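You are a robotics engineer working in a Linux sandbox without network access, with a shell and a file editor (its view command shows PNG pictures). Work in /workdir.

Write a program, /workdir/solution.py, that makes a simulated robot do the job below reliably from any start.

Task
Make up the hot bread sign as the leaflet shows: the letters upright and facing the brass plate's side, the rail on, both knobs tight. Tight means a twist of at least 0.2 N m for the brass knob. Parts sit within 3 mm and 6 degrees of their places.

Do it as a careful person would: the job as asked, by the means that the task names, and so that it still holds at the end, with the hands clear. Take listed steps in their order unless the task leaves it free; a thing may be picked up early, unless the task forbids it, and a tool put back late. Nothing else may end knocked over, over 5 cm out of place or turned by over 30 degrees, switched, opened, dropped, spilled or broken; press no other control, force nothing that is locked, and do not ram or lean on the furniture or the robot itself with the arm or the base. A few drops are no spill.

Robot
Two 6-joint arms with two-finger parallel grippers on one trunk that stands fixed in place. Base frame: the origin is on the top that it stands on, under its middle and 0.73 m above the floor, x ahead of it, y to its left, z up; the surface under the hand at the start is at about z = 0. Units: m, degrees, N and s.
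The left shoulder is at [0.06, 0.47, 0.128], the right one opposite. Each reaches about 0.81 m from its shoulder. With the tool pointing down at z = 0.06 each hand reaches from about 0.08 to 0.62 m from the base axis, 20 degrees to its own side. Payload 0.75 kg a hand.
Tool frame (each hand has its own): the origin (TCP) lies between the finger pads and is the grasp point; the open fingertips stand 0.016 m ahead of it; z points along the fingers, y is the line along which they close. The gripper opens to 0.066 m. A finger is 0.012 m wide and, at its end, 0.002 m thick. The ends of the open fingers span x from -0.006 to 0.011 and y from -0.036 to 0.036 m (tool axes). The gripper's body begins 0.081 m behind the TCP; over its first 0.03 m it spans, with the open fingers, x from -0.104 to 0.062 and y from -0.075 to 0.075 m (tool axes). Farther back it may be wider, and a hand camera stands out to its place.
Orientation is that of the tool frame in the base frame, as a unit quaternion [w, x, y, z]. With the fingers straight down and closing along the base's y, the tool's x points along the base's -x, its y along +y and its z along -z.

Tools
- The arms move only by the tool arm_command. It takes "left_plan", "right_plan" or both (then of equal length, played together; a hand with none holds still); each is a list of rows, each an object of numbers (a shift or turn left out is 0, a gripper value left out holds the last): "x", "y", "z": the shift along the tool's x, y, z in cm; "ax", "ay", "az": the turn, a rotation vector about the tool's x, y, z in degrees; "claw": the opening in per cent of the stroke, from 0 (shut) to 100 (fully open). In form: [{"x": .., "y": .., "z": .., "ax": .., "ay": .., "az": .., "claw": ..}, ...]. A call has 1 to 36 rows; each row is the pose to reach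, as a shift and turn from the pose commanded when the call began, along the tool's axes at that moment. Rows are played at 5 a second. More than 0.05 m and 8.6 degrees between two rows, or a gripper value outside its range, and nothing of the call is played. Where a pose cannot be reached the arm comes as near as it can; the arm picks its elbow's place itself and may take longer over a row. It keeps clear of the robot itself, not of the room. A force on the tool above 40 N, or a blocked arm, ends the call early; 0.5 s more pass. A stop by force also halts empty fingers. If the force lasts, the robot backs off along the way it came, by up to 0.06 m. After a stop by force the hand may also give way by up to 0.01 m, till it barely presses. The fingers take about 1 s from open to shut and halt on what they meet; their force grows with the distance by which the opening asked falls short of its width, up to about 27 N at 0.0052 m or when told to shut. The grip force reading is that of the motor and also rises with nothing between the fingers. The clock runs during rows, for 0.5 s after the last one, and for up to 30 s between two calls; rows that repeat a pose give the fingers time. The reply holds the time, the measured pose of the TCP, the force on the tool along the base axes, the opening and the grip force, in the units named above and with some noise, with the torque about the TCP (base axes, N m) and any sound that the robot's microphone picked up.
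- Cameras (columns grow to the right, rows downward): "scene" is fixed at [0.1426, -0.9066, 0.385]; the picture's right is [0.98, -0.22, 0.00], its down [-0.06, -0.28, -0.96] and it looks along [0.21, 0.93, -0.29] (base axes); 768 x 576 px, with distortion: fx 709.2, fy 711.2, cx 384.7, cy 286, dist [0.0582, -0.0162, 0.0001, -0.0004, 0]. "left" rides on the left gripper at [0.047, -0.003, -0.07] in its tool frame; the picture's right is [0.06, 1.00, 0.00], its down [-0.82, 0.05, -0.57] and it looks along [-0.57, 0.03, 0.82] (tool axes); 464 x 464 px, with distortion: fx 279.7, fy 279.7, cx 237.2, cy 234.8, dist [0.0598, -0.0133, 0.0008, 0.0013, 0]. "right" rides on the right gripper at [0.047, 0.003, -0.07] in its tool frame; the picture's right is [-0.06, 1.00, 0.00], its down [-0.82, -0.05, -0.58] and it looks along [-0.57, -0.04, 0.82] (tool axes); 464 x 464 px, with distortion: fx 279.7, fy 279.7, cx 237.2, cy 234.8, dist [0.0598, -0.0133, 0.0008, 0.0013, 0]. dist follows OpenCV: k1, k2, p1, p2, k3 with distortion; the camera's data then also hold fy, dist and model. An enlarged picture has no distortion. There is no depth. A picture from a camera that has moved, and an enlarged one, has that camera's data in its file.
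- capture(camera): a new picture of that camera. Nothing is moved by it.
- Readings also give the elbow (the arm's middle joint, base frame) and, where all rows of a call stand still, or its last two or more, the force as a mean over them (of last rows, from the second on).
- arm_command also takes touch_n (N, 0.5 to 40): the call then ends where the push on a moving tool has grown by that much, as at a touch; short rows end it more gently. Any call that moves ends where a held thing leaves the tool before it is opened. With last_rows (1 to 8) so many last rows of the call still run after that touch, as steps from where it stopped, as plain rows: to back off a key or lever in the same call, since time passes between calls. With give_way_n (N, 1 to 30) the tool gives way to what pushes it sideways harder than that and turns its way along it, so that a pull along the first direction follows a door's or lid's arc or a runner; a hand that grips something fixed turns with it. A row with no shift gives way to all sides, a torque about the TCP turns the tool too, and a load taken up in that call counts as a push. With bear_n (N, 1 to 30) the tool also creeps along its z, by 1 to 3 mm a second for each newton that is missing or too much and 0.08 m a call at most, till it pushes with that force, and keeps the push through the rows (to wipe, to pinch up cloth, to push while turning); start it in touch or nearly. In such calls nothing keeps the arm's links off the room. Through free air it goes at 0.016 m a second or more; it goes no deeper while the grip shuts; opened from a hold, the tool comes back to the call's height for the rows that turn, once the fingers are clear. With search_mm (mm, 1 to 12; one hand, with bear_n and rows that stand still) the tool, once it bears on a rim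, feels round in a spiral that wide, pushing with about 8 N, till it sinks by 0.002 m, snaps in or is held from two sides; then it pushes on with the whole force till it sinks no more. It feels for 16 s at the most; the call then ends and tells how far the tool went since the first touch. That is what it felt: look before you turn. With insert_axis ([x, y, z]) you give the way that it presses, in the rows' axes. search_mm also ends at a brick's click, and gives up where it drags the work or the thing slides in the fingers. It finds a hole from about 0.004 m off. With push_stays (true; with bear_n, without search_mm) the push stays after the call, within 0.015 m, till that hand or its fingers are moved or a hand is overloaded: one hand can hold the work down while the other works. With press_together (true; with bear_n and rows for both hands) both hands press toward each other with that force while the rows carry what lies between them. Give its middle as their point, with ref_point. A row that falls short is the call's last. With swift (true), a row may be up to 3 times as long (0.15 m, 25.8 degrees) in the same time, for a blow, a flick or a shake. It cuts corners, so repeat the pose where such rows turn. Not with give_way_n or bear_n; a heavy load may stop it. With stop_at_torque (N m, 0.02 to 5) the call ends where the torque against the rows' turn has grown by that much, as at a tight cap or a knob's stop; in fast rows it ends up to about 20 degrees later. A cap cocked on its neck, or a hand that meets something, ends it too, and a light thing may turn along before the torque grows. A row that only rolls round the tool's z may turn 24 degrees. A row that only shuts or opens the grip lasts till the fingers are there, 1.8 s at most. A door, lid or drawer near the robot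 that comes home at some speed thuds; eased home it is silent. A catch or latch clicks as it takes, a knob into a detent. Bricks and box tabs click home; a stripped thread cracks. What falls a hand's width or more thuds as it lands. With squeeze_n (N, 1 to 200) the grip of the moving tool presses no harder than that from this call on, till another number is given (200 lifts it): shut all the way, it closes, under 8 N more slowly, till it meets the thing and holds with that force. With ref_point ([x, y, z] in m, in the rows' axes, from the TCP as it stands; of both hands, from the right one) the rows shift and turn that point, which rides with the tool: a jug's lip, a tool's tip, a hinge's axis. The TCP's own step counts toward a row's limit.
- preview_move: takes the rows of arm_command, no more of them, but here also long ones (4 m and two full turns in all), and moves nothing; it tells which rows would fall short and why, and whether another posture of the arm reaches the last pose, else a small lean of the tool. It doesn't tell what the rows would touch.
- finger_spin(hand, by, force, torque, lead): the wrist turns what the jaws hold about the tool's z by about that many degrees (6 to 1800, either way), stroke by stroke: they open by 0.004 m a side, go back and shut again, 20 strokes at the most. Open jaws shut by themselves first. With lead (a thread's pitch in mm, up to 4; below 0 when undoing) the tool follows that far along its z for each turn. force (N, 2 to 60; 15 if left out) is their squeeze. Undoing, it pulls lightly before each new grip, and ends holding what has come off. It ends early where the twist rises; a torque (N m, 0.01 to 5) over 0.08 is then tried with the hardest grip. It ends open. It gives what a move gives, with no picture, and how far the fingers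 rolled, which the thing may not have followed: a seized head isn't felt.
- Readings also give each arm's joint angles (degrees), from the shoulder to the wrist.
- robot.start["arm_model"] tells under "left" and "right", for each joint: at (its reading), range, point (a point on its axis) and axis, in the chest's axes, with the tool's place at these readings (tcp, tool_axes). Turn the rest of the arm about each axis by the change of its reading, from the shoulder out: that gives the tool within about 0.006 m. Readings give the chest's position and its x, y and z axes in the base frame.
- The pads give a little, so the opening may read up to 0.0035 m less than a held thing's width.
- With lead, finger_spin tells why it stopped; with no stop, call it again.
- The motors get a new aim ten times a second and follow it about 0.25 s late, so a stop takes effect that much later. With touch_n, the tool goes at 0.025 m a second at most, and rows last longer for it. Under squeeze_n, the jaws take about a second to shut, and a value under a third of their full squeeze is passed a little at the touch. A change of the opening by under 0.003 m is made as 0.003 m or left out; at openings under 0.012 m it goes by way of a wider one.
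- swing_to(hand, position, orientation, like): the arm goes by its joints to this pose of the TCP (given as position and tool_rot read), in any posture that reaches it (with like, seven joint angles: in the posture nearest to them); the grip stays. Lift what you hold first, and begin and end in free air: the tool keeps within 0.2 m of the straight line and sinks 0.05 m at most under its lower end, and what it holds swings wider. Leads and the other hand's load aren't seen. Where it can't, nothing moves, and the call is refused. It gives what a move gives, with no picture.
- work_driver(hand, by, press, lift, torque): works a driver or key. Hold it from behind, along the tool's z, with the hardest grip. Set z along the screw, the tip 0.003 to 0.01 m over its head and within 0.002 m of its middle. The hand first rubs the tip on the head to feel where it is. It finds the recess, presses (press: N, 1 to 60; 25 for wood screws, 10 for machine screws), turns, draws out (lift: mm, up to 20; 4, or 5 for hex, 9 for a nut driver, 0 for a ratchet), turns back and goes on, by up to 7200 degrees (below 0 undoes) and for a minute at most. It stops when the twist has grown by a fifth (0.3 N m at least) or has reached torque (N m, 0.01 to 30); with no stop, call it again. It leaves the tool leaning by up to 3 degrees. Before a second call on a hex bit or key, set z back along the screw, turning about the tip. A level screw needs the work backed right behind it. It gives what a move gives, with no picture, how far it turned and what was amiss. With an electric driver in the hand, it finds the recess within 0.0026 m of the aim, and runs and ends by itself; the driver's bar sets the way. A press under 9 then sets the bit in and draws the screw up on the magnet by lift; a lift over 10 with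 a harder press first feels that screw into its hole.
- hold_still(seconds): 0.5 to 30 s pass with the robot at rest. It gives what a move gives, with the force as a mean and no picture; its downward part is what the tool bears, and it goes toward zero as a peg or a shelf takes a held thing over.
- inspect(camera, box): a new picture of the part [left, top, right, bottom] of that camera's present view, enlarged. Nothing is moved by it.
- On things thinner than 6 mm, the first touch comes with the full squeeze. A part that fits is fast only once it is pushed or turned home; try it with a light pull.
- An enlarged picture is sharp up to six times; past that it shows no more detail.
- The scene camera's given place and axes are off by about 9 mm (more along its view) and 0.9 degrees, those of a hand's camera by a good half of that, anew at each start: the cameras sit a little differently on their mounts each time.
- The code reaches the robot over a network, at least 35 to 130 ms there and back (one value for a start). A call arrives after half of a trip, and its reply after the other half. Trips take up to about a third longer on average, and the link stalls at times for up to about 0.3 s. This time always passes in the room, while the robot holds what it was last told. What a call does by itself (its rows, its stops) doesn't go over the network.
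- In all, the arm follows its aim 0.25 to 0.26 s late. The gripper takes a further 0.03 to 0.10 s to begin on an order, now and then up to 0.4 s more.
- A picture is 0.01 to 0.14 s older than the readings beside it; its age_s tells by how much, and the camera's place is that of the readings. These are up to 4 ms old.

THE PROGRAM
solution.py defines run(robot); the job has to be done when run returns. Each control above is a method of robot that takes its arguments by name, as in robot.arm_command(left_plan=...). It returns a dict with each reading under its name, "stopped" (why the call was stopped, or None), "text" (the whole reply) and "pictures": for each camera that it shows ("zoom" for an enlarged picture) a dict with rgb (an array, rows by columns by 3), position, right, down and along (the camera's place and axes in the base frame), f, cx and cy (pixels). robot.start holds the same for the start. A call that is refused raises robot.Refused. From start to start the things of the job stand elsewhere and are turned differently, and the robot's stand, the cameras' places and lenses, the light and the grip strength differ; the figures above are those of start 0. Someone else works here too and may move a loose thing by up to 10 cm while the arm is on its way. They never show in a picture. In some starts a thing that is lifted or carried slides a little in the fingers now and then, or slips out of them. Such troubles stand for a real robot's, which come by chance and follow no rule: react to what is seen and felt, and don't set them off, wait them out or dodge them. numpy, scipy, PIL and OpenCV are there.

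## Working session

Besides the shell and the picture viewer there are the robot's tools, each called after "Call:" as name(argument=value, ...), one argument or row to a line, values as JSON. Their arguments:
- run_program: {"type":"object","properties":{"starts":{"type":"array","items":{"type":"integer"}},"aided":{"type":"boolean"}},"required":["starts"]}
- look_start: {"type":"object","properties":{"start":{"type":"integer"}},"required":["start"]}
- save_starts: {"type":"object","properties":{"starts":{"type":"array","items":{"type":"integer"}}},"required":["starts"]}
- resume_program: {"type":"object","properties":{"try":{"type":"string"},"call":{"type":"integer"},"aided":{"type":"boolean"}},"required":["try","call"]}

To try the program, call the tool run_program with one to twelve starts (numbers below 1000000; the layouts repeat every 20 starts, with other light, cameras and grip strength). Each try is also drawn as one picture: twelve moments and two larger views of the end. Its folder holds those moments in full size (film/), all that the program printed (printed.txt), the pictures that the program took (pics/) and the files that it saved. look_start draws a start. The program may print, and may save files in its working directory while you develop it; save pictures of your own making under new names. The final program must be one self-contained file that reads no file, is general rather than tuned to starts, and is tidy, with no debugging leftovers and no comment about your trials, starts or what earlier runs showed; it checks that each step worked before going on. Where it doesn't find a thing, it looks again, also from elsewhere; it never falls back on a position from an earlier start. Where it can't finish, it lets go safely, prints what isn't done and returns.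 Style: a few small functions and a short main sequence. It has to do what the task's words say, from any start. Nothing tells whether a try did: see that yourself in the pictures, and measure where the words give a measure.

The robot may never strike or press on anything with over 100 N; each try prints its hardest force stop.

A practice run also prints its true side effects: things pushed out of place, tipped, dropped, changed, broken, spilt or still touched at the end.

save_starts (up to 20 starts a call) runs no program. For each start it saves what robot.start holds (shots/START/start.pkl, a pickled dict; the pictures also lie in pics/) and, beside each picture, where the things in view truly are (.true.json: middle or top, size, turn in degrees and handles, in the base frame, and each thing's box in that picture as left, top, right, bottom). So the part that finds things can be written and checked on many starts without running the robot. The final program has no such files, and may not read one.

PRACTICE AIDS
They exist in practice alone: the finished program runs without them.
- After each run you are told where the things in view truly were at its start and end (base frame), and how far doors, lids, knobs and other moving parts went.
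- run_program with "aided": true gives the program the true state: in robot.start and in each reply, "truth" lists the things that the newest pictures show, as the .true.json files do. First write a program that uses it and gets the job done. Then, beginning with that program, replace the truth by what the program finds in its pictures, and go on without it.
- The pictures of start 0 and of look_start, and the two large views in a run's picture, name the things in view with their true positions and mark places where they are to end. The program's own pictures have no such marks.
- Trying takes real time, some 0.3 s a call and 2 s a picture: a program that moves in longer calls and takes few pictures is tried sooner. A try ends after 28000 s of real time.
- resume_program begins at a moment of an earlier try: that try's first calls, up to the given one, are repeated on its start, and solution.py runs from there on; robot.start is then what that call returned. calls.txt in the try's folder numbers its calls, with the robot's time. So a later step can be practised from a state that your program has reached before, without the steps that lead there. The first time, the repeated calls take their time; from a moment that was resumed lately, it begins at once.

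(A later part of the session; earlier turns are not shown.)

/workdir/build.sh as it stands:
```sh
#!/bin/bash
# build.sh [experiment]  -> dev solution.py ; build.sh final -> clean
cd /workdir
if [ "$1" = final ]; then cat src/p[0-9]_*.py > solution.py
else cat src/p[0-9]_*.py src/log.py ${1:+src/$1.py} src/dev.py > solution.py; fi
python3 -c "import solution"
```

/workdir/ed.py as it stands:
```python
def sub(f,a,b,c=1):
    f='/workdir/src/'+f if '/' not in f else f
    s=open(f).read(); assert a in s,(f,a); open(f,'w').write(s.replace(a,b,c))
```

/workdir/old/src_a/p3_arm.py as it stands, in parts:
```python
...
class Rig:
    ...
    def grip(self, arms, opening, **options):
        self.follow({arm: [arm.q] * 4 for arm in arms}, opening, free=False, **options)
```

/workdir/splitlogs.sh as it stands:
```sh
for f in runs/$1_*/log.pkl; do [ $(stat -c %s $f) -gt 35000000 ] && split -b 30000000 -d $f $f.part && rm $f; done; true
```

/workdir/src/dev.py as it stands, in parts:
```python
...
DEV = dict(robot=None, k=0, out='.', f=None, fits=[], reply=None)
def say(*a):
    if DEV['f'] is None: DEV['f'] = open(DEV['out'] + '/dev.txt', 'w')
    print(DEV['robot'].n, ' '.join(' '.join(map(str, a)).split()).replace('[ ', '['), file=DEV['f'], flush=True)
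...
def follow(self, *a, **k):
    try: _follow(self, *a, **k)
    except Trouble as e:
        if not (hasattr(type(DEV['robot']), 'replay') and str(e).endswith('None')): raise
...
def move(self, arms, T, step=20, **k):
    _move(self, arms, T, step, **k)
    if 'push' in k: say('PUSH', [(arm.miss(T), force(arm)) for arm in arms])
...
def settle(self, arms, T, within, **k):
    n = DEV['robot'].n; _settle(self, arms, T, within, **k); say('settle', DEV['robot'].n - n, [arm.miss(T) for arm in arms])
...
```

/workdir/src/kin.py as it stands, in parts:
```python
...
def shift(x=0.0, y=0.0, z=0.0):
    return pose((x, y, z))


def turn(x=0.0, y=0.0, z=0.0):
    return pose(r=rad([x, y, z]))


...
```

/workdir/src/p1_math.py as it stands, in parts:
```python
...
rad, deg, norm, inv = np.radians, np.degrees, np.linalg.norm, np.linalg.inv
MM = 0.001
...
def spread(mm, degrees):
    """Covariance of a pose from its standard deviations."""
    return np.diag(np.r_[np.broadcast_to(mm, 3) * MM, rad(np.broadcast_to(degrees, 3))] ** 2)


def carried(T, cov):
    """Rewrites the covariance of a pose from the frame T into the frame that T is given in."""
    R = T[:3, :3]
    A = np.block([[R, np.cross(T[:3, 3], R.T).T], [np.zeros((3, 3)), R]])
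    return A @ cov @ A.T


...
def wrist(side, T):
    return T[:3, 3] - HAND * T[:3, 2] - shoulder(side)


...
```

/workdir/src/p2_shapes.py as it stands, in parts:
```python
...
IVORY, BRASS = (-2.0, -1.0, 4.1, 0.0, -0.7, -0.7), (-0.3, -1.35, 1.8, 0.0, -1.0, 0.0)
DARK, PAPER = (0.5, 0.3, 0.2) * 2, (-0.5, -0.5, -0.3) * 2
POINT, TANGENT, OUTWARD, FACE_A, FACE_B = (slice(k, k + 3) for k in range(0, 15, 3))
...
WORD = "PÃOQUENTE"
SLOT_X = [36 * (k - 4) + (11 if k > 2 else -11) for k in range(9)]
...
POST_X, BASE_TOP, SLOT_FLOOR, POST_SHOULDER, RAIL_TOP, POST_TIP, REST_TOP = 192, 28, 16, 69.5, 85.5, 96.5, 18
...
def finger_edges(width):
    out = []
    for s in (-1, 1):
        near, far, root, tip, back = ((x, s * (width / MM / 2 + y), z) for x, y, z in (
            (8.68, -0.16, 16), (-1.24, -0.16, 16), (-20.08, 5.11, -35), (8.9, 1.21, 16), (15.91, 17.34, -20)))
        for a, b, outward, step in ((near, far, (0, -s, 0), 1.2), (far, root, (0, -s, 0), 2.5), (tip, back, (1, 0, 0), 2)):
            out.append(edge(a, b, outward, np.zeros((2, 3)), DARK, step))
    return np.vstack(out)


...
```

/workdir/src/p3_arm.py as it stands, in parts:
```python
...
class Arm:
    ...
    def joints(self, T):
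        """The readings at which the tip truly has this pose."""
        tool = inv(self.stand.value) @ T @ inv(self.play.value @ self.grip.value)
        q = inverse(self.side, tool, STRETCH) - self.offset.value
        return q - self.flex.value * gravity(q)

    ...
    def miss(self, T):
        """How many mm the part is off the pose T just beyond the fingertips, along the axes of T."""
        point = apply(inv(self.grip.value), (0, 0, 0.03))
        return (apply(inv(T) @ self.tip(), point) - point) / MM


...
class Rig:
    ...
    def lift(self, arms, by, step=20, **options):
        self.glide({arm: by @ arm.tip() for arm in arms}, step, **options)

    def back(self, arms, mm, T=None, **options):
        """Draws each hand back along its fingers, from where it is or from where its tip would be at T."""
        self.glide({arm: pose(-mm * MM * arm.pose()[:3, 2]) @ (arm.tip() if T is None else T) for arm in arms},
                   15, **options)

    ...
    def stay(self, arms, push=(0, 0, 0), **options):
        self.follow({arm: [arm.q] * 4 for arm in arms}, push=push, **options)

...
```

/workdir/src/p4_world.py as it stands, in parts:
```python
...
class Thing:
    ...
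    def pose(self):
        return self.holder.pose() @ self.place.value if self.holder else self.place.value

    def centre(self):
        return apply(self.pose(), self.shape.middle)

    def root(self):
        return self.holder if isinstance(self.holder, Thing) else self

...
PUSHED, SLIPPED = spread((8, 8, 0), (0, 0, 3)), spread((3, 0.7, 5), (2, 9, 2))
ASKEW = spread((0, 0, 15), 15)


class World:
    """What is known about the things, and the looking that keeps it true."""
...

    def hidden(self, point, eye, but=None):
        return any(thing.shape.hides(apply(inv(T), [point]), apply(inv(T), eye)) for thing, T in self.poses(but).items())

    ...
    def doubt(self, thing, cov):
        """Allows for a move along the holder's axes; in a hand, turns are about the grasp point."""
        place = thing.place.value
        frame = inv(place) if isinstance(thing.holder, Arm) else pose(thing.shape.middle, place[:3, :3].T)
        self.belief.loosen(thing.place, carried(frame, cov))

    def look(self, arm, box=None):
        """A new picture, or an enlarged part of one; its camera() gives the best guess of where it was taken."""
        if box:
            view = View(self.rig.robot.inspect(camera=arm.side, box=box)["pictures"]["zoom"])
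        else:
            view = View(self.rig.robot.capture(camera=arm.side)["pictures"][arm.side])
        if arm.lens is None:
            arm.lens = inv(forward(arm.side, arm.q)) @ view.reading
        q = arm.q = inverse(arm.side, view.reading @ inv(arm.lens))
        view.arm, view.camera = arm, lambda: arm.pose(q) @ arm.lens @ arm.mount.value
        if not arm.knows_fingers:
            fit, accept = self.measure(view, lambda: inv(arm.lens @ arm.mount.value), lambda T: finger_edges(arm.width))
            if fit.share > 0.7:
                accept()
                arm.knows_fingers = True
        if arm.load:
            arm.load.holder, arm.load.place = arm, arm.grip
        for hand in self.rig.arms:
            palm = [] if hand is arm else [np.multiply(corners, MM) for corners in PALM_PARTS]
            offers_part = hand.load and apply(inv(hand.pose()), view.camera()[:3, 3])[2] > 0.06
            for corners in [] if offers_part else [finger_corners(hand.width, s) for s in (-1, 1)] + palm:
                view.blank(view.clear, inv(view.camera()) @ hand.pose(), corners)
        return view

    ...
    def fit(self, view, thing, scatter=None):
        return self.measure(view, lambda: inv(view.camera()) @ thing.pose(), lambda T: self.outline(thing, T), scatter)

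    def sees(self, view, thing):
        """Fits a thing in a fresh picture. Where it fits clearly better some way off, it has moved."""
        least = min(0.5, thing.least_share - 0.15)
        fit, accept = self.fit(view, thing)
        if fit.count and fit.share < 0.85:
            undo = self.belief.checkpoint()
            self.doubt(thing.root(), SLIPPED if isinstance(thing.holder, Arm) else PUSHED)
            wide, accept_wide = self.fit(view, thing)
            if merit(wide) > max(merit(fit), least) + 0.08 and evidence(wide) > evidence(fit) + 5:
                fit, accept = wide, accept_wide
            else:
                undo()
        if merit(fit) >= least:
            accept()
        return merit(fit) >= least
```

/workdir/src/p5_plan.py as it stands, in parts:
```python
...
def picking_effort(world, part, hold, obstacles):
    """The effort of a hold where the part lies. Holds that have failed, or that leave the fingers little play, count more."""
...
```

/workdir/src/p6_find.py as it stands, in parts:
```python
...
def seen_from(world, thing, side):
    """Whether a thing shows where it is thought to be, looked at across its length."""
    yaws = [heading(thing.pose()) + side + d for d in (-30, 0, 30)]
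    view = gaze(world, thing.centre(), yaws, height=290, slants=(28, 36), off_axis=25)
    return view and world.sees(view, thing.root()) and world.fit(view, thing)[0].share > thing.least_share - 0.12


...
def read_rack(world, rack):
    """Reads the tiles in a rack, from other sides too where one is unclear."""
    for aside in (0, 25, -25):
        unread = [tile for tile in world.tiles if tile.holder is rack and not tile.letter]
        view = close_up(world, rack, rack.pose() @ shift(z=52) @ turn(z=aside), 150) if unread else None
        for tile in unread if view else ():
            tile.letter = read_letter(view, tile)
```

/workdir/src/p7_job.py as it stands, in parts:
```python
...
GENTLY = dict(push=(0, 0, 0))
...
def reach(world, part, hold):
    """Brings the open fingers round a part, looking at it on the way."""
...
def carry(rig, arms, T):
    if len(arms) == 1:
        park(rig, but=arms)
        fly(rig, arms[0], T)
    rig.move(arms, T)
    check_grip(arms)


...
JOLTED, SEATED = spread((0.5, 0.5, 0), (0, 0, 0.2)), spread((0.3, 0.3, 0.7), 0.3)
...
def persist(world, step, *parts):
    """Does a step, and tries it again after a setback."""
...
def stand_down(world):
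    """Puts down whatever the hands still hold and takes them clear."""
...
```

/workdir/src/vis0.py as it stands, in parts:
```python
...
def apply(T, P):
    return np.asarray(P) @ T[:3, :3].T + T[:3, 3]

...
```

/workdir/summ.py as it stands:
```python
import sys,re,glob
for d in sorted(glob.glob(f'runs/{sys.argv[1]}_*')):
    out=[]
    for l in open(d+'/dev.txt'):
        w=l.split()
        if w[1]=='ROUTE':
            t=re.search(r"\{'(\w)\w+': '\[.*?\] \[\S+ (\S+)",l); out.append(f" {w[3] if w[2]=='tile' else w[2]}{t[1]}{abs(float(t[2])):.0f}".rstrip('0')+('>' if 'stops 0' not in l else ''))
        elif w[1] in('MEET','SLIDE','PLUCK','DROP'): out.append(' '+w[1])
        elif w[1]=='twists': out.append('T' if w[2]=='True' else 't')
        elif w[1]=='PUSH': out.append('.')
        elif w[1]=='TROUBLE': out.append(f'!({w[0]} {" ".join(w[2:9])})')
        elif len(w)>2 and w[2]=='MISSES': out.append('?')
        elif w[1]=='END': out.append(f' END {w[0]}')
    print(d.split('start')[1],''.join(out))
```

```bash
cd /workdir && python - <<'E'
from ed import sub
sub('p2_shapes.py','''DARK, PAPER = (0.5, 0.3, 0.2) * 2, (-0.5, -0.5, -0.3) * 2''','''DARK, BLACK, PAPER = (0.5, 0.3, 0.2) * 2, (0.2, 0.12, 0.08) * 2, (-0.5, -0.5, -0.3) * 2''')
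sub('p2_shapes.py','''np.zeros((2, 3)), DARK, step))''','''np.zeros((2, 3)), BLACK, step))''')
sub('p4_world.py','''            if fit.share > 0.7:
                accept()''','''            if fit.share > 0.8:
                accept()''')
sub('p4_world.py','''ASKEW = spread((0, 0, 15), 15)
''','''ASKEW, LEANING = spread((0, 0, 15), 15), carried(shift(z=-24), spread((1, 0.5, 0.3), (8, 2, 1)))
''')
sub('p4_world.py','''            self.doubt(thing.root(), SLIPPED if isinstance(thing.holder, Arm) else PUSHED)
''','''            moves = {Arm: (thing, SLIPPED), Rack: (thing, LEANING)}
            self.doubt(*moves.get(type(thing.holder), (thing.root(), PUSHED)))
''')
sub('p6_find.py','''    return view and world.sees(view, thing.root()) and world.fit(view, thing)[0].share > thing.least_share - 0.12
''','''    if not view or not world.sees(view, thing.root()):
        return False
    for tile in world.tiles_in(thing.holder) if isinstance(thing.holder, Rack) else ():
        world.sees(view, tile)
    return world.fit(view, thing)[0].share > thing.least_share - 0.12
''')
sub('p6_find.py','''[tile for tile in world.tiles if tile.holder is rack and not tile.letter]''','''[tile for tile in world.tiles_in(rack) if not tile.letter]''')
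sub('p4_world.py','''    def hidden(self, point''','''    def tiles_in(self, holder):
        return [tile for tile in self.tiles if tile.holder is holder]

    def hidden(self, point''')
E
cat > src/e20.py <<'E'


def run(robot):
    global insert
    world = World(robot); rig = world.rig; base = world.base
    rng = np.random.default_rng(int(robot.start['pictures']['left']['rgb'].sum() % 100000))
    persist(world, survey)
    def truth(name, T=None):
        return [(list(np.round(np.array(t['centre']) * 1000)), t['yaw'], t['tilt']) for t in DEV['reply'].get('truth', []) if name in t['name'] and (T is None or norm(np.array(t['centre'][:2]) - T[:2, 3]) < 0.02)]
    # lean some tiles
    for letter in 'PQ':
        try:
            part = [t for t in world.tiles if t.letter == letter][0]; obstacles = world.poses(but=part)
            hold = min(part.holds, key=lambda h: picking_effort(world, part, h, obstacles))
            arms = reach(world, part, hold); rig.stay(arms, opening=0); s = rng.choice([-1, 1])
            rig.move(arms, part.pose() @ shift(z=5) @ turn(x=12 * s) @ shift(z=-5), 3, **GENTLY)
            rig.stay(arms, opening=arms[0].width + .01); rig.back(arms, 60); say('LEANED', letter, s, truth('tile', part.pose()))
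        except Trouble as e: print('lean failed', e)
    plain = insert
    def insert(world, arms, seat):
        part, arm = arms[0].load, arms[0]
        def mouth(x, y, z): return base.pose() @ shift(x, y, z + part.depth) @ seat
        def sunk(): return -arm.miss(mouth(0, 0, 0))[2]
        def aim():
            world.doubt(base, JOLTED); view = world.look(arm); world.sees(view, base); world.doubt(part, part.looseness); world.sees(view, part)
        carry(rig, arms, mouth(0, 0, part.hover))
        for k in range(6):
            rig.move(arms, mouth(0, 0, part.hover)); aim()
            e = rng.normal(size=3) * (.8, .6, 1); Z = turn(z=e[2])
            rig.settle(arms, mouth(*e[:2], 6) @ Z, (1, 1, 2), tries=2); aim()
            rig.settle(arms, mouth(*e[:2], 2) @ Z, (.7, .7, 1.5), tries=3)
            T = mouth(*e[:2], -5.5) @ Z
            rig.move(arms, T, 1.5, **GENTLY); s0 = sunk(); m0 = arm.miss(mouth(0, 0, 0))
            kind = '-'
            if s0 < 3.5:
                kind = rng.choice(list('ABCD'))
                A = np.arange(12) * np.pi / 4
                poses = {'A': [T @ shift(1.2 * np.cos(a), 1.2 * np.sin(a)) @ turn(z=2.5 * np.cos(2 * a)) for a in A],
                         'B': [T @ turn(z=2.5 * np.cos(2 * a)) for a in A],
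                         'D': [T @ shift(2.2 * np.cos(a), 2.2 * np.sin(a), 1.5) @ turn(z=2.5 * np.cos(2 * a)) for a in A],
                         'C': [shift(z=-z) @ T for z in (1, 2, 3, 4, 4)]}[kind] + [T]
                b0 = truth('sign base'), truth('tile', T)
                rig.follow({arm: [arm.joints(P) for P in poses]}, **GENTLY)
                say('TRUTH', b0, truth('sign base'), truth('tile', T))
            say('TRIAL', kind, round(deg(np.arccos(-arm.grip.value[2, 2]))), round(norm(wrist(arm.side, arm.pose())), 2), *m0[:2].round(1), e[2].round(1), round(s0, 1), round(sunk(), 1))
            rig.lift(arms, shift(z=sunk() + 6), 4, **GENTLY)
        plain(world, arms, seat)
    for k in (0, 3, 4, 7, 8):
        letter, x = WORD[k], SLOT_X[k]
        slot = apply(world.base.pose(), (x * MM, 0, 0))
        tile = min((tile for tile in world.tiles if tile.letter == letter and not tile.seats), key=lambda tile: norm(tile.centre() - slot))
        tile.seats = [shift(x, 0, SLOT_FLOOR)]
        try: persist(world, install, tile)
        except Trouble as e: print('FAILED', e); break
    stand_down(world)
E
./build.sh e20
```

```text
(no output)
```

Call:
run_program(
  starts=[195,183,197,168,164,188,177,190],
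  aided=true,
)

```text
start 195: the program ran to its end; ended at 937 s after 736 calls; force stops 1, the hardest at 62 N; side effects: none; picture: runs/037_start195/film.png
truly, at the start (base frame, m): sign base middle [0.256, -0.005, 0.048], turned -94.0 degrees; letter e tile middle [0.202, 0.439, 0.035], turned -105.0 degrees; letter q tile middle [0.19, 0.395, 0.035], turned -105.0 degrees; letter t tile middle [0.26, 0.423, 0.055], turned -105.0 degrees; letter n tile middle [0.247, 0.379, 0.055], turned -105.0 degrees; letter u tile middle [0.194, -0.322, 0.035], turned -68.0 degrees; letter p tile middle [0.211, -0.364, 0.035], turned -68.0 degrees; letter o tile middle [0.25, -0.3, 0.055], turned -68.0 degrees; letter e tile middle [0.267, -0.342, 0.055], turned -68.0 degrees; accented letter a tile middle [0.284, -0.385, 0.055], turned -68.0 degrees; sign rail middle [0.405, -0.036, 0.026], turned -90.0 degrees; brass knob middle [0.547, 0.297, 0.013], turned -4.0 degrees; brass knob middle [0.47, -0.346, 0.013], turned -41.0 degrees; letter r tile middle [0.228, -0.407, 0.035], turned -68.0 degrees; letter block middle [0.24, -0.353, 0.018], turned -68.0 degrees; letter f tile middle [0.235, 0.335, 0.055], turned -105.0 degrees
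truly, at the end (base frame, m): sign base middle [0.256, -0.005, 0.048], turned -94.0 degrees; letter e tile middle [0.202, 0.439, 0.035], turned -105.0 degrees; letter q tile middle [0.258, 0.02, 0.045], turned -94.0 degrees; letter t tile middle [0.247, -0.123, 0.045], turned -94.0 degrees; letter n tile middle [0.248, 0.379, 0.055], turned -105.0 degrees; letter u tile middle [0.255, -0.015, 0.045], turned -94.0 degrees; letter p tile middle [0.267, 0.15, 0.045], turned -95.0 degrees; letter o tile middle [0.251, -0.3, 0.055], turned -69.0 degrees; letter e tile middle [0.244, -0.159, 0.045], turned -94.0 degrees; accented letter a tile middle [0.284, -0.385, 0.055], turned -69.0 degrees; sign rail middle [0.405, -0.036, 0.026], turned -90.0 degrees; brass knob middle [0.547, 0.297, 0.013], turned -4.0 degrees; brass knob middle [0.47, -0.346, 0.013], turned -41.0 degrees; letter r tile middle [0.229, -0.407, 0.035], turned -69.0 degrees; letter block middle [0.24, -0.353, 0.018], turned -69.0 degrees; letter f tile middle [0.235, 0.334, 0.055], turned -105.0 degrees
Setback: the arm fell short: stopped in row 5 (right hand): the force on the tool passed its limit at 62 N (the readings are from after the stop); the commanded pose is now the measured one

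start 183: the program ran to its end; ended at 1034 s after 778 calls; force stops 0; side effects: none; picture: runs/037_start183/film.png
truly, at the start (base frame, m): sign base middle [0.232, 0.102, 0.048], turned -92.0 degrees; letter e tile middle [0.238, 0.479, 0.035], turned -93.0 degrees; letter q tile middle [0.235, 0.433, 0.035], turned -93.0 degrees; letter t tile middle [0.298, 0.476, 0.055], turned -93.0 degrees; letter n tile middle [0.295, 0.43, 0.055], turned -93.0 degrees; letter u tile middle [0.188, -0.16, 0.035], turned -99.0 degrees; letter p tile middle [0.181, -0.206, 0.035], turned -99.0 degrees; letter o tile middle [0.247, -0.17, 0.055], turned -99.0 degrees; letter e tile middle [0.24, -0.216, 0.055], turned -99.0 degrees; accented letter a tile middle [0.232, -0.261, 0.055], turned -99.0 degrees; sign rail middle [0.379, 0.06, 0.026], turned -80.0 degrees; brass knob middle [0.402, 0.536, 0.013], turned -167.0 degrees; brass knob middle [0.381, -0.205, 0.013], turned 154.0 degrees; rail rest middle [0.379, 0.06, 0.009], turned -80.0 degrees; letter block middle [0.211, -0.211, 0.018], turned -99.0 degrees; letter r tile middle [0.173, -0.251, 0.035], turned -99.0 degrees
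truly, at the end (base frame, m): sign base middle [0.232, 0.102, 0.048], turned -92.0 degrees; letter e tile middle [0.239, 0.479, 0.035], turned -93.0 degrees; letter q tile middle [0.233, 0.128, 0.045], turned -92.0 degrees; letter t tile middle [0.227, -0.016, 0.045], turned -92.0 degrees; letter n tile middle [0.296, 0.43, 0.055], turned -93.0 degrees; letter u tile middle [0.231, 0.092, 0.045], turned -92.0 degrees; letter o tile middle [0.248, -0.17, 0.055], turned -99.0 degrees; letter e tile middle [0.226, -0.052, 0.045], turned -93.0 degrees; accented letter a tile middle [0.232, -0.261, 0.055], turned -99.0 degrees; sign rail middle [0.379, 0.06, 0.026], turned -80.0 degrees; brass knob middle [0.402, 0.536, 0.013], turned -167.0 degrees; brass knob middle [0.381, -0.205, 0.013], turned 154.0 degrees; letter f tile middle [0.294, 0.384, 0.055], turned -93.0 degrees; letter a tile middle [0.234, 0.388, 0.035], turned -93.0 degrees; letter block middle [0.267, 0.432, 0.018], turned -93.0 degrees; letter r tile middle [0.173, -0.251, 0.035], turned -100.0 degrees
Setback: the tile does not go in

start 197: the program ran to its end; ended at 1415 s after 1013 calls; force stops 0; side effects: none; picture: runs/037_start197/film.png
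truly, at the start (base frame, m): sign base middle [0.203, 0.032, 0.048], turned -83.0 degrees; letter e tile middle [0.212, 0.414, 0.035], turned -105.0 degrees; letter q tile middle [0.201, 0.37, 0.035], turned -105.0 degrees; letter t tile middle [0.271, 0.399, 0.055], turned -105.0 degrees; letter n tile middle [0.259, 0.354, 0.055], turned -105.0 degrees; letter u tile middle [0.146, -0.256, 0.035], turned -78.0 degrees; letter p tile middle [0.156, -0.301, 0.035], turned -78.0 degrees; letter o tile middle [0.205, -0.244, 0.055], turned -78.0 degrees; letter e tile middle [0.215, -0.288, 0.055], turned -78.0 degrees; accented letter a tile middle [0.224, -0.333, 0.055], turned -78.0 degrees; sign rail middle [0.34, 0.044, 0.008], turned 86.0 degrees; brass knob middle [0.513, 0.404, 0.013], turned 160.0 degrees; brass knob middle [0.522, -0.35, 0.013], turned -44.0 degrees; rail rest middle [0.392, 0.076, 0.009], turned -94.0 degrees; leaflet middle [0.586, 0.078, 0.133], turned -79.0 degrees; letter block middle [0.186, -0.295, 0.018], turned -78.0 degrees
truly, at the end (base frame, m): sign base middle [0.203, 0.032, 0.048], turned -83.0 degrees; letter e tile middle [0.213, 0.414, 0.035], turned -104.0 degrees; letter q tile middle [0.199, 0.057, 0.045], turned -83.0 degrees; letter t tile middle [0.217, -0.086, 0.045], turned -84.0 degrees; letter n tile middle [0.259, 0.354, 0.055], turned -104.0 degrees; letter u tile middle [0.204, 0.021, 0.045], turned -83.0 degrees; letter p tile middle [0.183, 0.186, 0.045], turned -83.0 degrees; letter o tile middle [0.206, -0.243, 0.055], turned -78.0 degrees; letter e tile middle [0.221, -0.122, 0.045], turned -83.0 degrees; accented letter a tile middle [0.225, -0.333, 0.055], turned -78.0 degrees; sign rail middle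 [0.34, 0.044, 0.008], turned 86.0 degrees; brass knob middle [0.513, 0.404, 0.013], turned 160.0 degrees; brass knob middle [0.522, -0.35, 0.013], turned -44.0 degrees; letter f tile middle [0.248, 0.31, 0.055], turned -104.0 degrees; letter block middle [0.231, 0.362, 0.018], turned -104.0 degrees; letter r tile middle [0.166, -0.346, 0.035], turned -78.0 degrees
Setback: the tile is no longer where it was
Setback: cannot tell how the tile lies
Setback: cannot tell how the tile lies
Setback: the tile is no longer where it was
Setback: cannot tell how the tile lies

start 168: the program ran to its end; ended at 740 s after 579 calls; force stops 0; side effects: none; picture: runs/037_start168/film.png
truly, at the start (base frame, m): sign base middle [0.237, 0.119, 0.048], turned -89.0 degrees; letter e tile middle [0.262, 0.52, 0.035], turned -58.0 degrees; letter q tile middle [0.286, 0.481, 0.035], turned -58.0 degrees; letter t tile middle [0.312, 0.552, 0.055], turned -58.0 degrees; letter n tile middle [0.337, 0.513, 0.055], turned -58.0 degrees; letter u tile middle [0.202, -0.217, 0.035], turned -70.0 degrees; letter p tile middle [0.218, -0.26, 0.035], turned -70.0 degrees; letter o tile middle [0.259, -0.197, 0.055], turned -70.0 degrees; letter e tile middle [0.274, -0.24, 0.055], turned -70.0 degrees; accented letter a tile middle [0.29, -0.283, 0.055], turned -70.0 degrees; sign rail middle [0.388, 0.097, 0.026], turned -78.0 degrees; brass knob middle [0.47, 0.432, 0.013], turned 132.0 degrees; brass knob middle [0.475, -0.168, 0.013], turned -105.0 degrees; rail rest middle [0.376, 0.112, 0.009], turned -97.0 degrees; letter block middle [0.247, -0.25, 0.018], turned -70.0 degrees; letter r tile middle [0.234, -0.304, 0.035], turned -70.0 degrees
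truly, at the end (base frame, m): sign base middle [0.237, 0.119, 0.048], turned -89.0 degrees; letter e tile middle [0.262, 0.52, 0.035], turned -58.0 degrees; letter q tile middle [0.236, 0.144, 0.045], turned -89.0 degrees; letter t tile middle [0.238, 0.0, 0.045], turned -89.0 degrees; letter n tile middle [0.337, 0.513, 0.055], turned -58.0 degrees; letter u tile middle [0.236, 0.108, 0.045], turned -89.0 degrees; letter p tile middle [0.235, 0.274, 0.045], turned -88.0 degrees; letter o tile middle [0.26, -0.197, 0.055], turned -71.0 degrees; letter e tile middle [0.238, -0.036, 0.045], turned -89.0 degrees; accented letter a tile middle [0.29, -0.283, 0.055], turned -71.0 degrees; sign rail middle [0.388, 0.097, 0.026], turned -78.0 degrees; brass knob middle [0.47, 0.432, 0.013], turned 132.0 degrees; brass knob middle [0.475, -0.168, 0.013], turned -105.0 degrees; letter f tile middle [0.362, 0.474, 0.055], turned -58.0 degrees; letter a tile middle [0.311, 0.442, 0.035], turned -58.0 degrees; letter block middle [0.312, 0.497, 0.018], turned -58.0 degrees

start 164: the program ran to its end; ended at 826 s after 605 calls; force stops 0; side effects: none; picture: runs/037_start164/film.png
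truly, at the start (base frame, m): sign base middle [0.232, -0.029, 0.048], turned 73.0 degrees; letter e tile middle [0.285, 0.371, 0.035], turned -71.0 degrees; letter q tile middle [0.3, 0.328, 0.035], turned -71.0 degrees; letter t tile middle [0.342, 0.391, 0.055], turned -71.0 degrees; letter n tile middle [0.357, 0.348, 0.055], turned -71.0 degrees; letter u tile middle [0.248, -0.339, 0.035], turned -58.0 degrees; letter p tile middle [0.273, -0.378, 0.035], turned -58.0 degrees; letter o tile middle [0.299, -0.307, 0.055], turned -58.0 degrees; letter e tile middle [0.324, -0.346, 0.055], turned -58.0 degrees; accented letter a tile middle [0.348, -0.385, 0.055], turned -58.0 degrees; sign rail middle [0.421, 0.022, 0.026], turned -89.0 degrees; brass knob middle [0.498, -0.085, 0.013], turned -80.0 degrees; brass knob middle [0.54, -0.297, 0.013], turned -136.0 degrees; rail rest middle [0.421, 0.022, 0.009], turned -89.0 degrees; letter block middle [0.299, -0.362, 0.018], turned -58.0 degrees; letter r tile middle [0.298, -0.417, 0.035], turned -58.0 degrees
truly, at the end (base frame, m): sign base middle [0.232, -0.029, 0.048], turned 73.0 degrees; letter e tile middle [0.279, 0.119, 0.045], turned 73.0 degrees; letter q tile middle [0.226, -0.053, 0.045], turned 73.0 degrees; letter t tile middle [0.268, 0.084, 0.045], turned 73.0 degrees; letter n tile middle [0.357, 0.348, 0.055], turned -70.0 degrees; letter u tile middle [0.236, -0.018, 0.045], turned 73.0 degrees; letter p tile middle [0.187, -0.177, 0.045], turned 72.0 degrees; letter o tile middle [0.3, -0.307, 0.055], turned -58.0 degrees; letter e tile middle [0.325, -0.346, 0.055], turned -58.0 degrees; accented letter a tile middle [0.349, -0.385, 0.055], turned -58.0 degrees; sign rail middle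 [0.421, 0.022, 0.026], turned -89.0 degrees; brass knob middle [0.498, -0.085, 0.013], turned -80.0 degrees; letter r tile middle [0.298, -0.417, 0.035], turned -58.0 degrees; letter block middle [0.3, -0.362, 0.018], turned -58.0 degrees; letter f tile middle [0.373, 0.304, 0.055], turned -70.0 degrees; letter block middle [0.33, 0.338, 0.018], turned -70.0 degrees

start 188: the program ran to its end; ended at 829 s after 635 calls; force stops 0; side effects: none; picture: runs/037_start188/film.png
truly, at the start (base frame, m): sign base middle [0.237, 0.119, 0.048], turned -89.0 degrees; letter e tile middle [0.262, 0.52, 0.035], turned -58.0 degrees; letter q tile middle [0.286, 0.481, 0.035], turned -58.0 degrees; letter t tile middle [0.313, 0.552, 0.055], turned -58.0 degrees; letter n tile middle [0.337, 0.513, 0.055], turned -58.0 degrees; letter u tile middle [0.202, -0.217, 0.035], turned -70.0 degrees; letter p tile middle [0.218, -0.261, 0.035], turned -70.0 degrees; letter o tile middle [0.259, -0.197, 0.055], turned -70.0 degrees; letter e tile middle [0.274, -0.24, 0.055], turned -70.0 degrees; accented letter a tile middle [0.29, -0.283, 0.055], turned -70.0 degrees; sign rail middle [0.388, 0.097, 0.026], turned -78.0 degrees; brass knob middle [0.47, 0.432, 0.013], turned 132.0 degrees; brass knob middle [0.475, -0.168, 0.013], turned -105.0 degrees; letter block middle [0.247, -0.25, 0.018], turned -70.0 degrees; letter r tile middle [0.233, -0.304, 0.035], turned -70.0 degrees; rail rest middle [0.376, 0.112, 0.009], turned -97.0 degrees
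truly, at the end (base frame, m): sign base middle [0.237, 0.119, 0.048], turned -89.0 degrees; letter e tile middle [0.262, 0.52, 0.035], turned -58.0 degrees; letter q tile middle [0.236, 0.143, 0.045], turned -89.0 degrees; letter t tile middle [0.238, -0.001, 0.045], turned -89.0 degrees; letter n tile middle [0.338, 0.513, 0.055], turned -58.0 degrees; letter u tile middle [0.236, 0.108, 0.045], turned -89.0 degrees; letter p tile middle [0.235, 0.273, 0.045], turned -89.0 degrees; letter o tile middle [0.259, -0.197, 0.055], turned -70.0 degrees; letter e tile middle [0.239, -0.036, 0.045], turned -90.0 degrees; accented letter a tile middle [0.29, -0.283, 0.055], turned -70.0 degrees; sign rail middle [0.388, 0.097, 0.026], turned -78.0 degrees; brass knob middle [0.47, 0.432, 0.013], turned 132.0 degrees; brass knob middle [0.475, -0.168, 0.013], turned -105.0 degrees; letter f tile middle [0.362, 0.474, 0.055], turned -58.0 degrees; letter a tile middle [0.311, 0.442, 0.035], turned -58.0 degrees; letter block middle [0.313, 0.498, 0.018], turned -58.0 degrees

start 177: the program ran to its end; ended at 837 s after 658 calls; force stops 0; side effects: none; picture: runs/037_start177/film.png
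truly, at the start (base frame, m): sign base middle [0.203, 0.032, 0.048], turned -83.0 degrees; letter e tile middle [0.212, 0.414, 0.035], turned -105.0 degrees; letter q tile middle [0.201, 0.37, 0.035], turned -105.0 degrees; letter t tile middle [0.271, 0.399, 0.055], turned -105.0 degrees; letter n tile middle [0.259, 0.354, 0.055], turned -105.0 degrees; letter u tile middle [0.146, -0.256, 0.035], turned -78.0 degrees; letter p tile middle [0.156, -0.301, 0.035], turned -78.0 degrees; letter o tile middle [0.205, -0.244, 0.055], turned -78.0 degrees; letter e tile middle [0.215, -0.288, 0.055], turned -78.0 degrees; accented letter a tile middle [0.224, -0.333, 0.055], turned -78.0 degrees; sign rail middle [0.34, 0.044, 0.008], turned 86.0 degrees; brass knob middle [0.513, 0.404, 0.013], turned 160.0 degrees; brass knob middle [0.522, -0.35, 0.013], turned -44.0 degrees; rail rest middle [0.392, 0.076, 0.009], turned -94.0 degrees; leaflet middle [0.586, 0.078, 0.133], turned -79.0 degrees; letter r tile middle [0.166, -0.346, 0.035], turned -78.0 degrees
truly, at the end (base frame, m): sign base middle [0.203, 0.032, 0.048], turned -83.0 degrees; letter e tile middle [0.213, 0.414, 0.035], turned -104.0 degrees; letter q tile middle [0.2, 0.056, 0.045], turned -83.0 degrees; letter t tile middle [0.217, -0.086, 0.045], turned -83.0 degrees; letter n tile middle [0.26, 0.354, 0.055], turned -104.0 degrees; letter u tile middle [0.204, 0.021, 0.045], turned -83.0 degrees; letter p tile middle [0.183, 0.185, 0.045], turned -83.0 degrees; letter o tile middle [0.205, -0.243, 0.055], turned -78.0 degrees; letter e tile middle [0.221, -0.122, 0.045], turned -83.0 degrees; accented letter a tile middle [0.225, -0.333, 0.055], turned -78.0 degrees; sign rail middle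 [0.34, 0.044, 0.008], turned 86.0 degrees; brass knob middle [0.513, 0.404, 0.013], turned 160.0 degrees; brass knob middle [0.522, -0.35, 0.013], turned -44.0 degrees; letter f tile middle [0.248, 0.31, 0.055], turned -104.0 degrees; letter block middle [0.231, 0.362, 0.018], turned -104.0 degrees; letter r tile middle [0.166, -0.346, 0.035], turned -78.0 degrees

start 190: the program ran to its end; ended at 966 s after 728 calls; force stops 1, the hardest at 48 N; side effects: none; picture: runs/037_start190/film.png
truly, at the start (base frame, m): sign base middle [0.21, 0.089, 0.048], turned 85.0 degrees; letter e tile middle [0.231, 0.483, 0.035], turned -106.0 degrees; letter q tile middle [0.219, 0.439, 0.035], turned -106.0 degrees; letter t tile middle [0.289, 0.467, 0.055], turned -106.0 degrees; letter n tile middle [0.277, 0.423, 0.055], turned -106.0 degrees; letter u tile middle [0.107, -0.211, 0.035], turned -103.0 degrees; letter p tile middle [0.097, -0.256, 0.035], turned -103.0 degrees; letter o tile middle [0.165, -0.225, 0.055], turned -103.0 degrees; letter e tile middle [0.155, -0.27, 0.055], turned -103.0 degrees; accented letter a tile middle [0.145, -0.315, 0.055], turned -103.0 degrees; sign rail middle [0.415, 0.058, 0.013], turned -95.0 degrees; brass knob middle [0.369, 0.38, 0.013], turned -139.0 degrees; brass knob middle [0.253, -0.33, 0.013], turned 149.0 degrees; rail rest middle [0.346, 0.068, 0.009], turned -89.0 degrees; leaflet middle [0.555, 0.131, 0.133], turned -88.0 degrees; letter block middle [0.126, -0.263, 0.018], turned -103.0 degrees
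truly, at the end (base frame, m): sign base middle [0.21, 0.089, 0.048], turned 85.0 degrees; letter e tile middle [0.224, 0.243, 0.045], turned 84.0 degrees; letter q tile middle [0.209, 0.064, 0.045], turned 86.0 degrees; letter t tile middle [0.221, 0.207, 0.045], turned 86.0 degrees; letter n tile middle [0.276, 0.423, 0.055], turned -106.0 degrees; letter u tile middle [0.212, 0.1, 0.045], turned 86.0 degrees; letter p tile middle [0.198, -0.065, 0.045], turned 85.0 degrees; letter o tile middle [0.165, -0.225, 0.055], turned -103.0 degrees; letter e tile middle [0.155, -0.27, 0.055], turned -103.0 degrees; accented letter a tile middle [0.145, -0.315, 0.055], turned -103.0 degrees; sign rail middle [0.415, 0.058, 0.013], turned -95.0 degrees; brass knob middle [0.369, 0.38, 0.013], turned -139.0 degrees; brass knob middle [0.253, -0.33, 0.013], turned 149.0 degrees; letter f tile middle [0.264, 0.378, 0.055], turned -105.0 degrees; letter a tile middle [0.206, 0.394, 0.035], turned -105.0 degrees; letter block middle [0.248, 0.431, 0.018], turned -105.0 degrees
Setback: the arm fell short: stopped in row 5 (right hand): the force on the tool passed its limit at 48 N (the readings are from after the stop); the commanded pose is now the measured one
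```

```bash
cd /workdir && bash splitlogs.sh 037; cp solution.py old/sol037.py; python summ.py 037 | cut -c1-330; grep -h LEANED runs/037*/dev.txt | sed 's/np.float64//g' | cut -c1-100; for k in A B C D; do echo $k; grep -h "TRIAL $k" runs/037*/dev.txt | awk '{n++; ok+=($NF>3.5); printf "%s>%s ", $(NF-1), $NF} END {print "\n", ok, n}'; done; grep -h "TRIAL -" runs/037*/dev.txt | wc -l
```

```text
164 .. Pr........ Ql12........ Ur........ Tl......... El........ END 605
168 .. Pr>. Pl........ Ql........ Ur22........ Tl........ Er........ END 579
177 .. Pr>. Pl........ Ql>?. Ql........ Ur........ Tl22........ Er........ END 658
183 .. Pr>. Pl........ Ql........ Ur22........ Tl12..................!(578 the tile does not go in). Tr........ Er......... END 778
188 .. Pr>. Pl........ Ql......... Ur22........ Tl........ Er........ END 635
190 .. Pr>!(163 the arm fell short: stopped in row) Pr........ Ql>?. Ql........ Ur>. Ul........ Tl......... El12......... END 728
195 .. Pr>!(152 the arm fell short: stopped in row) Pr>. Pl........ Ql>?. Ql......... Ur........ Tl>. Tr........ Er........... END 736
197 .. Pr>. Pl........ Ql>. Ql?!(367 the tile is no longer where it)!(395 cannot tell how the tile lies)!(425 cannot tell how the tile lies) PLUCK.????!(499 the tile is no longer where it)!(530 cannot tell how the tile lies) MEET. Ql12........ Ur........ Tl22............. Er........ END 1013
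125 LEANED P -1 [([(277.0), (-375.0), (35.0)], -58.0, 11)]
141 LEANED Q -1 [([(305.0), (329.0), (35.0)], -70.0, 11)]
108 LEANED P 1 [([(214.0), (-261.0), (35.0)], -70.0, 11)]
131 LEANED Q 1 [([(283.0), (478.0), (35.0)], -58.0, 11)]
129 LEANED P -1 [([(161.0), (-299.0), (35.0)], -78.0, 11)]
152 LEANED Q -1 [([(206.0), (367.0), (35.0)], -104.0, 11)]
115 LEANED P 1 [([(176.0), (-204.0), (35.0)], -99.0, 11)]
137 LEANED Q -1 [([(241.0), (433.0), (35.0)], -93.0, 11)]
130 LEANED P 1 [([(214.0), (-262.0), (35.0)], -70.0, 11)]
153 LEANED Q -1 [([(290.0), (483.0), (35.0)], -58.0, 11)]
125 LEANED P 1 [([(92.0), (-255.0), (35.0)], -103.0, 11)]
149 LEANED Q 1 [([(215.0), (440.0), (35.0)], -106.0, 11)]
116 LEANED P 1 [([(207.0), (-366.0), (35.0)], -68.0, 11)]
138 LEANED Q 1 [([(185.0), (396.0), (35.0)], -105.0, 11)]
184 LEANED P 1 [([(152.0), (-302.0), (35.0)], -78.0, 11)]
209 LEANED Q -1 [([(206.0), (368.0), (35.0)], -104.0, 11)]
A
0.8>0.2 0.6>5.2 1.7>5.5 1.3>1.7 1.6>7.8 2.1>6.1 0.6>0.5 1.2>1.7 1.1>5.4 2.0>5.8 1.5>6.0 1.6>5.3 1.2>4.6 1.2>1.1 1.2>6.6 1.0>5.9 0.6>5.6 0.4>6.5 0.3>1.1 0.2>1.1 1.1>1.2 0.5>1.3 1.8>5.3 2.0>6.2 2.0>6.8 1.3>5.3 -0.7>-0.9 -1.1>4.6 0.1>1.8 
 18 29
B
1.7>5.8 1.1>2.3 2.0>8.0 1.1>1.9 0.0>-0.1 1.1>2.2 1.0>6.5 1.3>1.7 1.2>1.7 1.4>6.3 1.2>5.2 1.3>1.4 2.0>1.9 1.1>1.6 1.3>1.4 2.1>6.5 -0.7>-0.7 0.8>5.0 1.4>1.3 1.2>0.7 1.1>1.6 0.4>1.1 0.9>1.1 1.2>7.1 0.8>3.0 1.2>2.8 1.9>5.8 0.2>0.4 1.0>1.6 1.8>5.1 1.3>1.9 1.9>5.5 1.7>5.7 1.8>1.9 1.9>3.6 0.2>0.6 1.2>4.4 
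 14 37
C
2.1>4.0 1.1>5.6 1.5>2.0 1.3>6.4 1.9>4.7 1.7>6.9 1.6>0.7 -0.5>-0.6 1.5>1.5 1.3>5.7 0.6>0.2 1.0>-1.1 1.1>1.3 1.8>0.6 1.6>-0.2 1.3>6.3 1.3>1.5 0.1>-0.2 -0.2>-0.3 -0.2>-0.3 0.8>-0.6 1.5>4.8 1.5>4.3 0.6>0.4 -0.9>-2.5 0.0>-0.1 0.3>-1.3 0.4>-0.8 0.0>-0.7 1.7>6.6 2.2>5.3 2.4>4.9 1.9>5.6 0.5>0.4 1.4>6.5 1.5>4.1 0.8>-1.8 1.4>4.6 1.3>1.0 0.9>-0.6 
 16 40
D
1.1>6.7 0.9>4.7 1.1>1.5 0.8>5.8 1.6>6.0 1.6>1.8 0.3>3.1 1.3>4.1 1.8>6.4 0.8>3.7 -1.8>3.2 3.4>3.4 0.1>1.9 0.7>1.9 2.5>6.0 0.9>4.9 0.7>5.9 0.5>0.2 1.8>6.0 1.8>5.7 
 12 20
120
```

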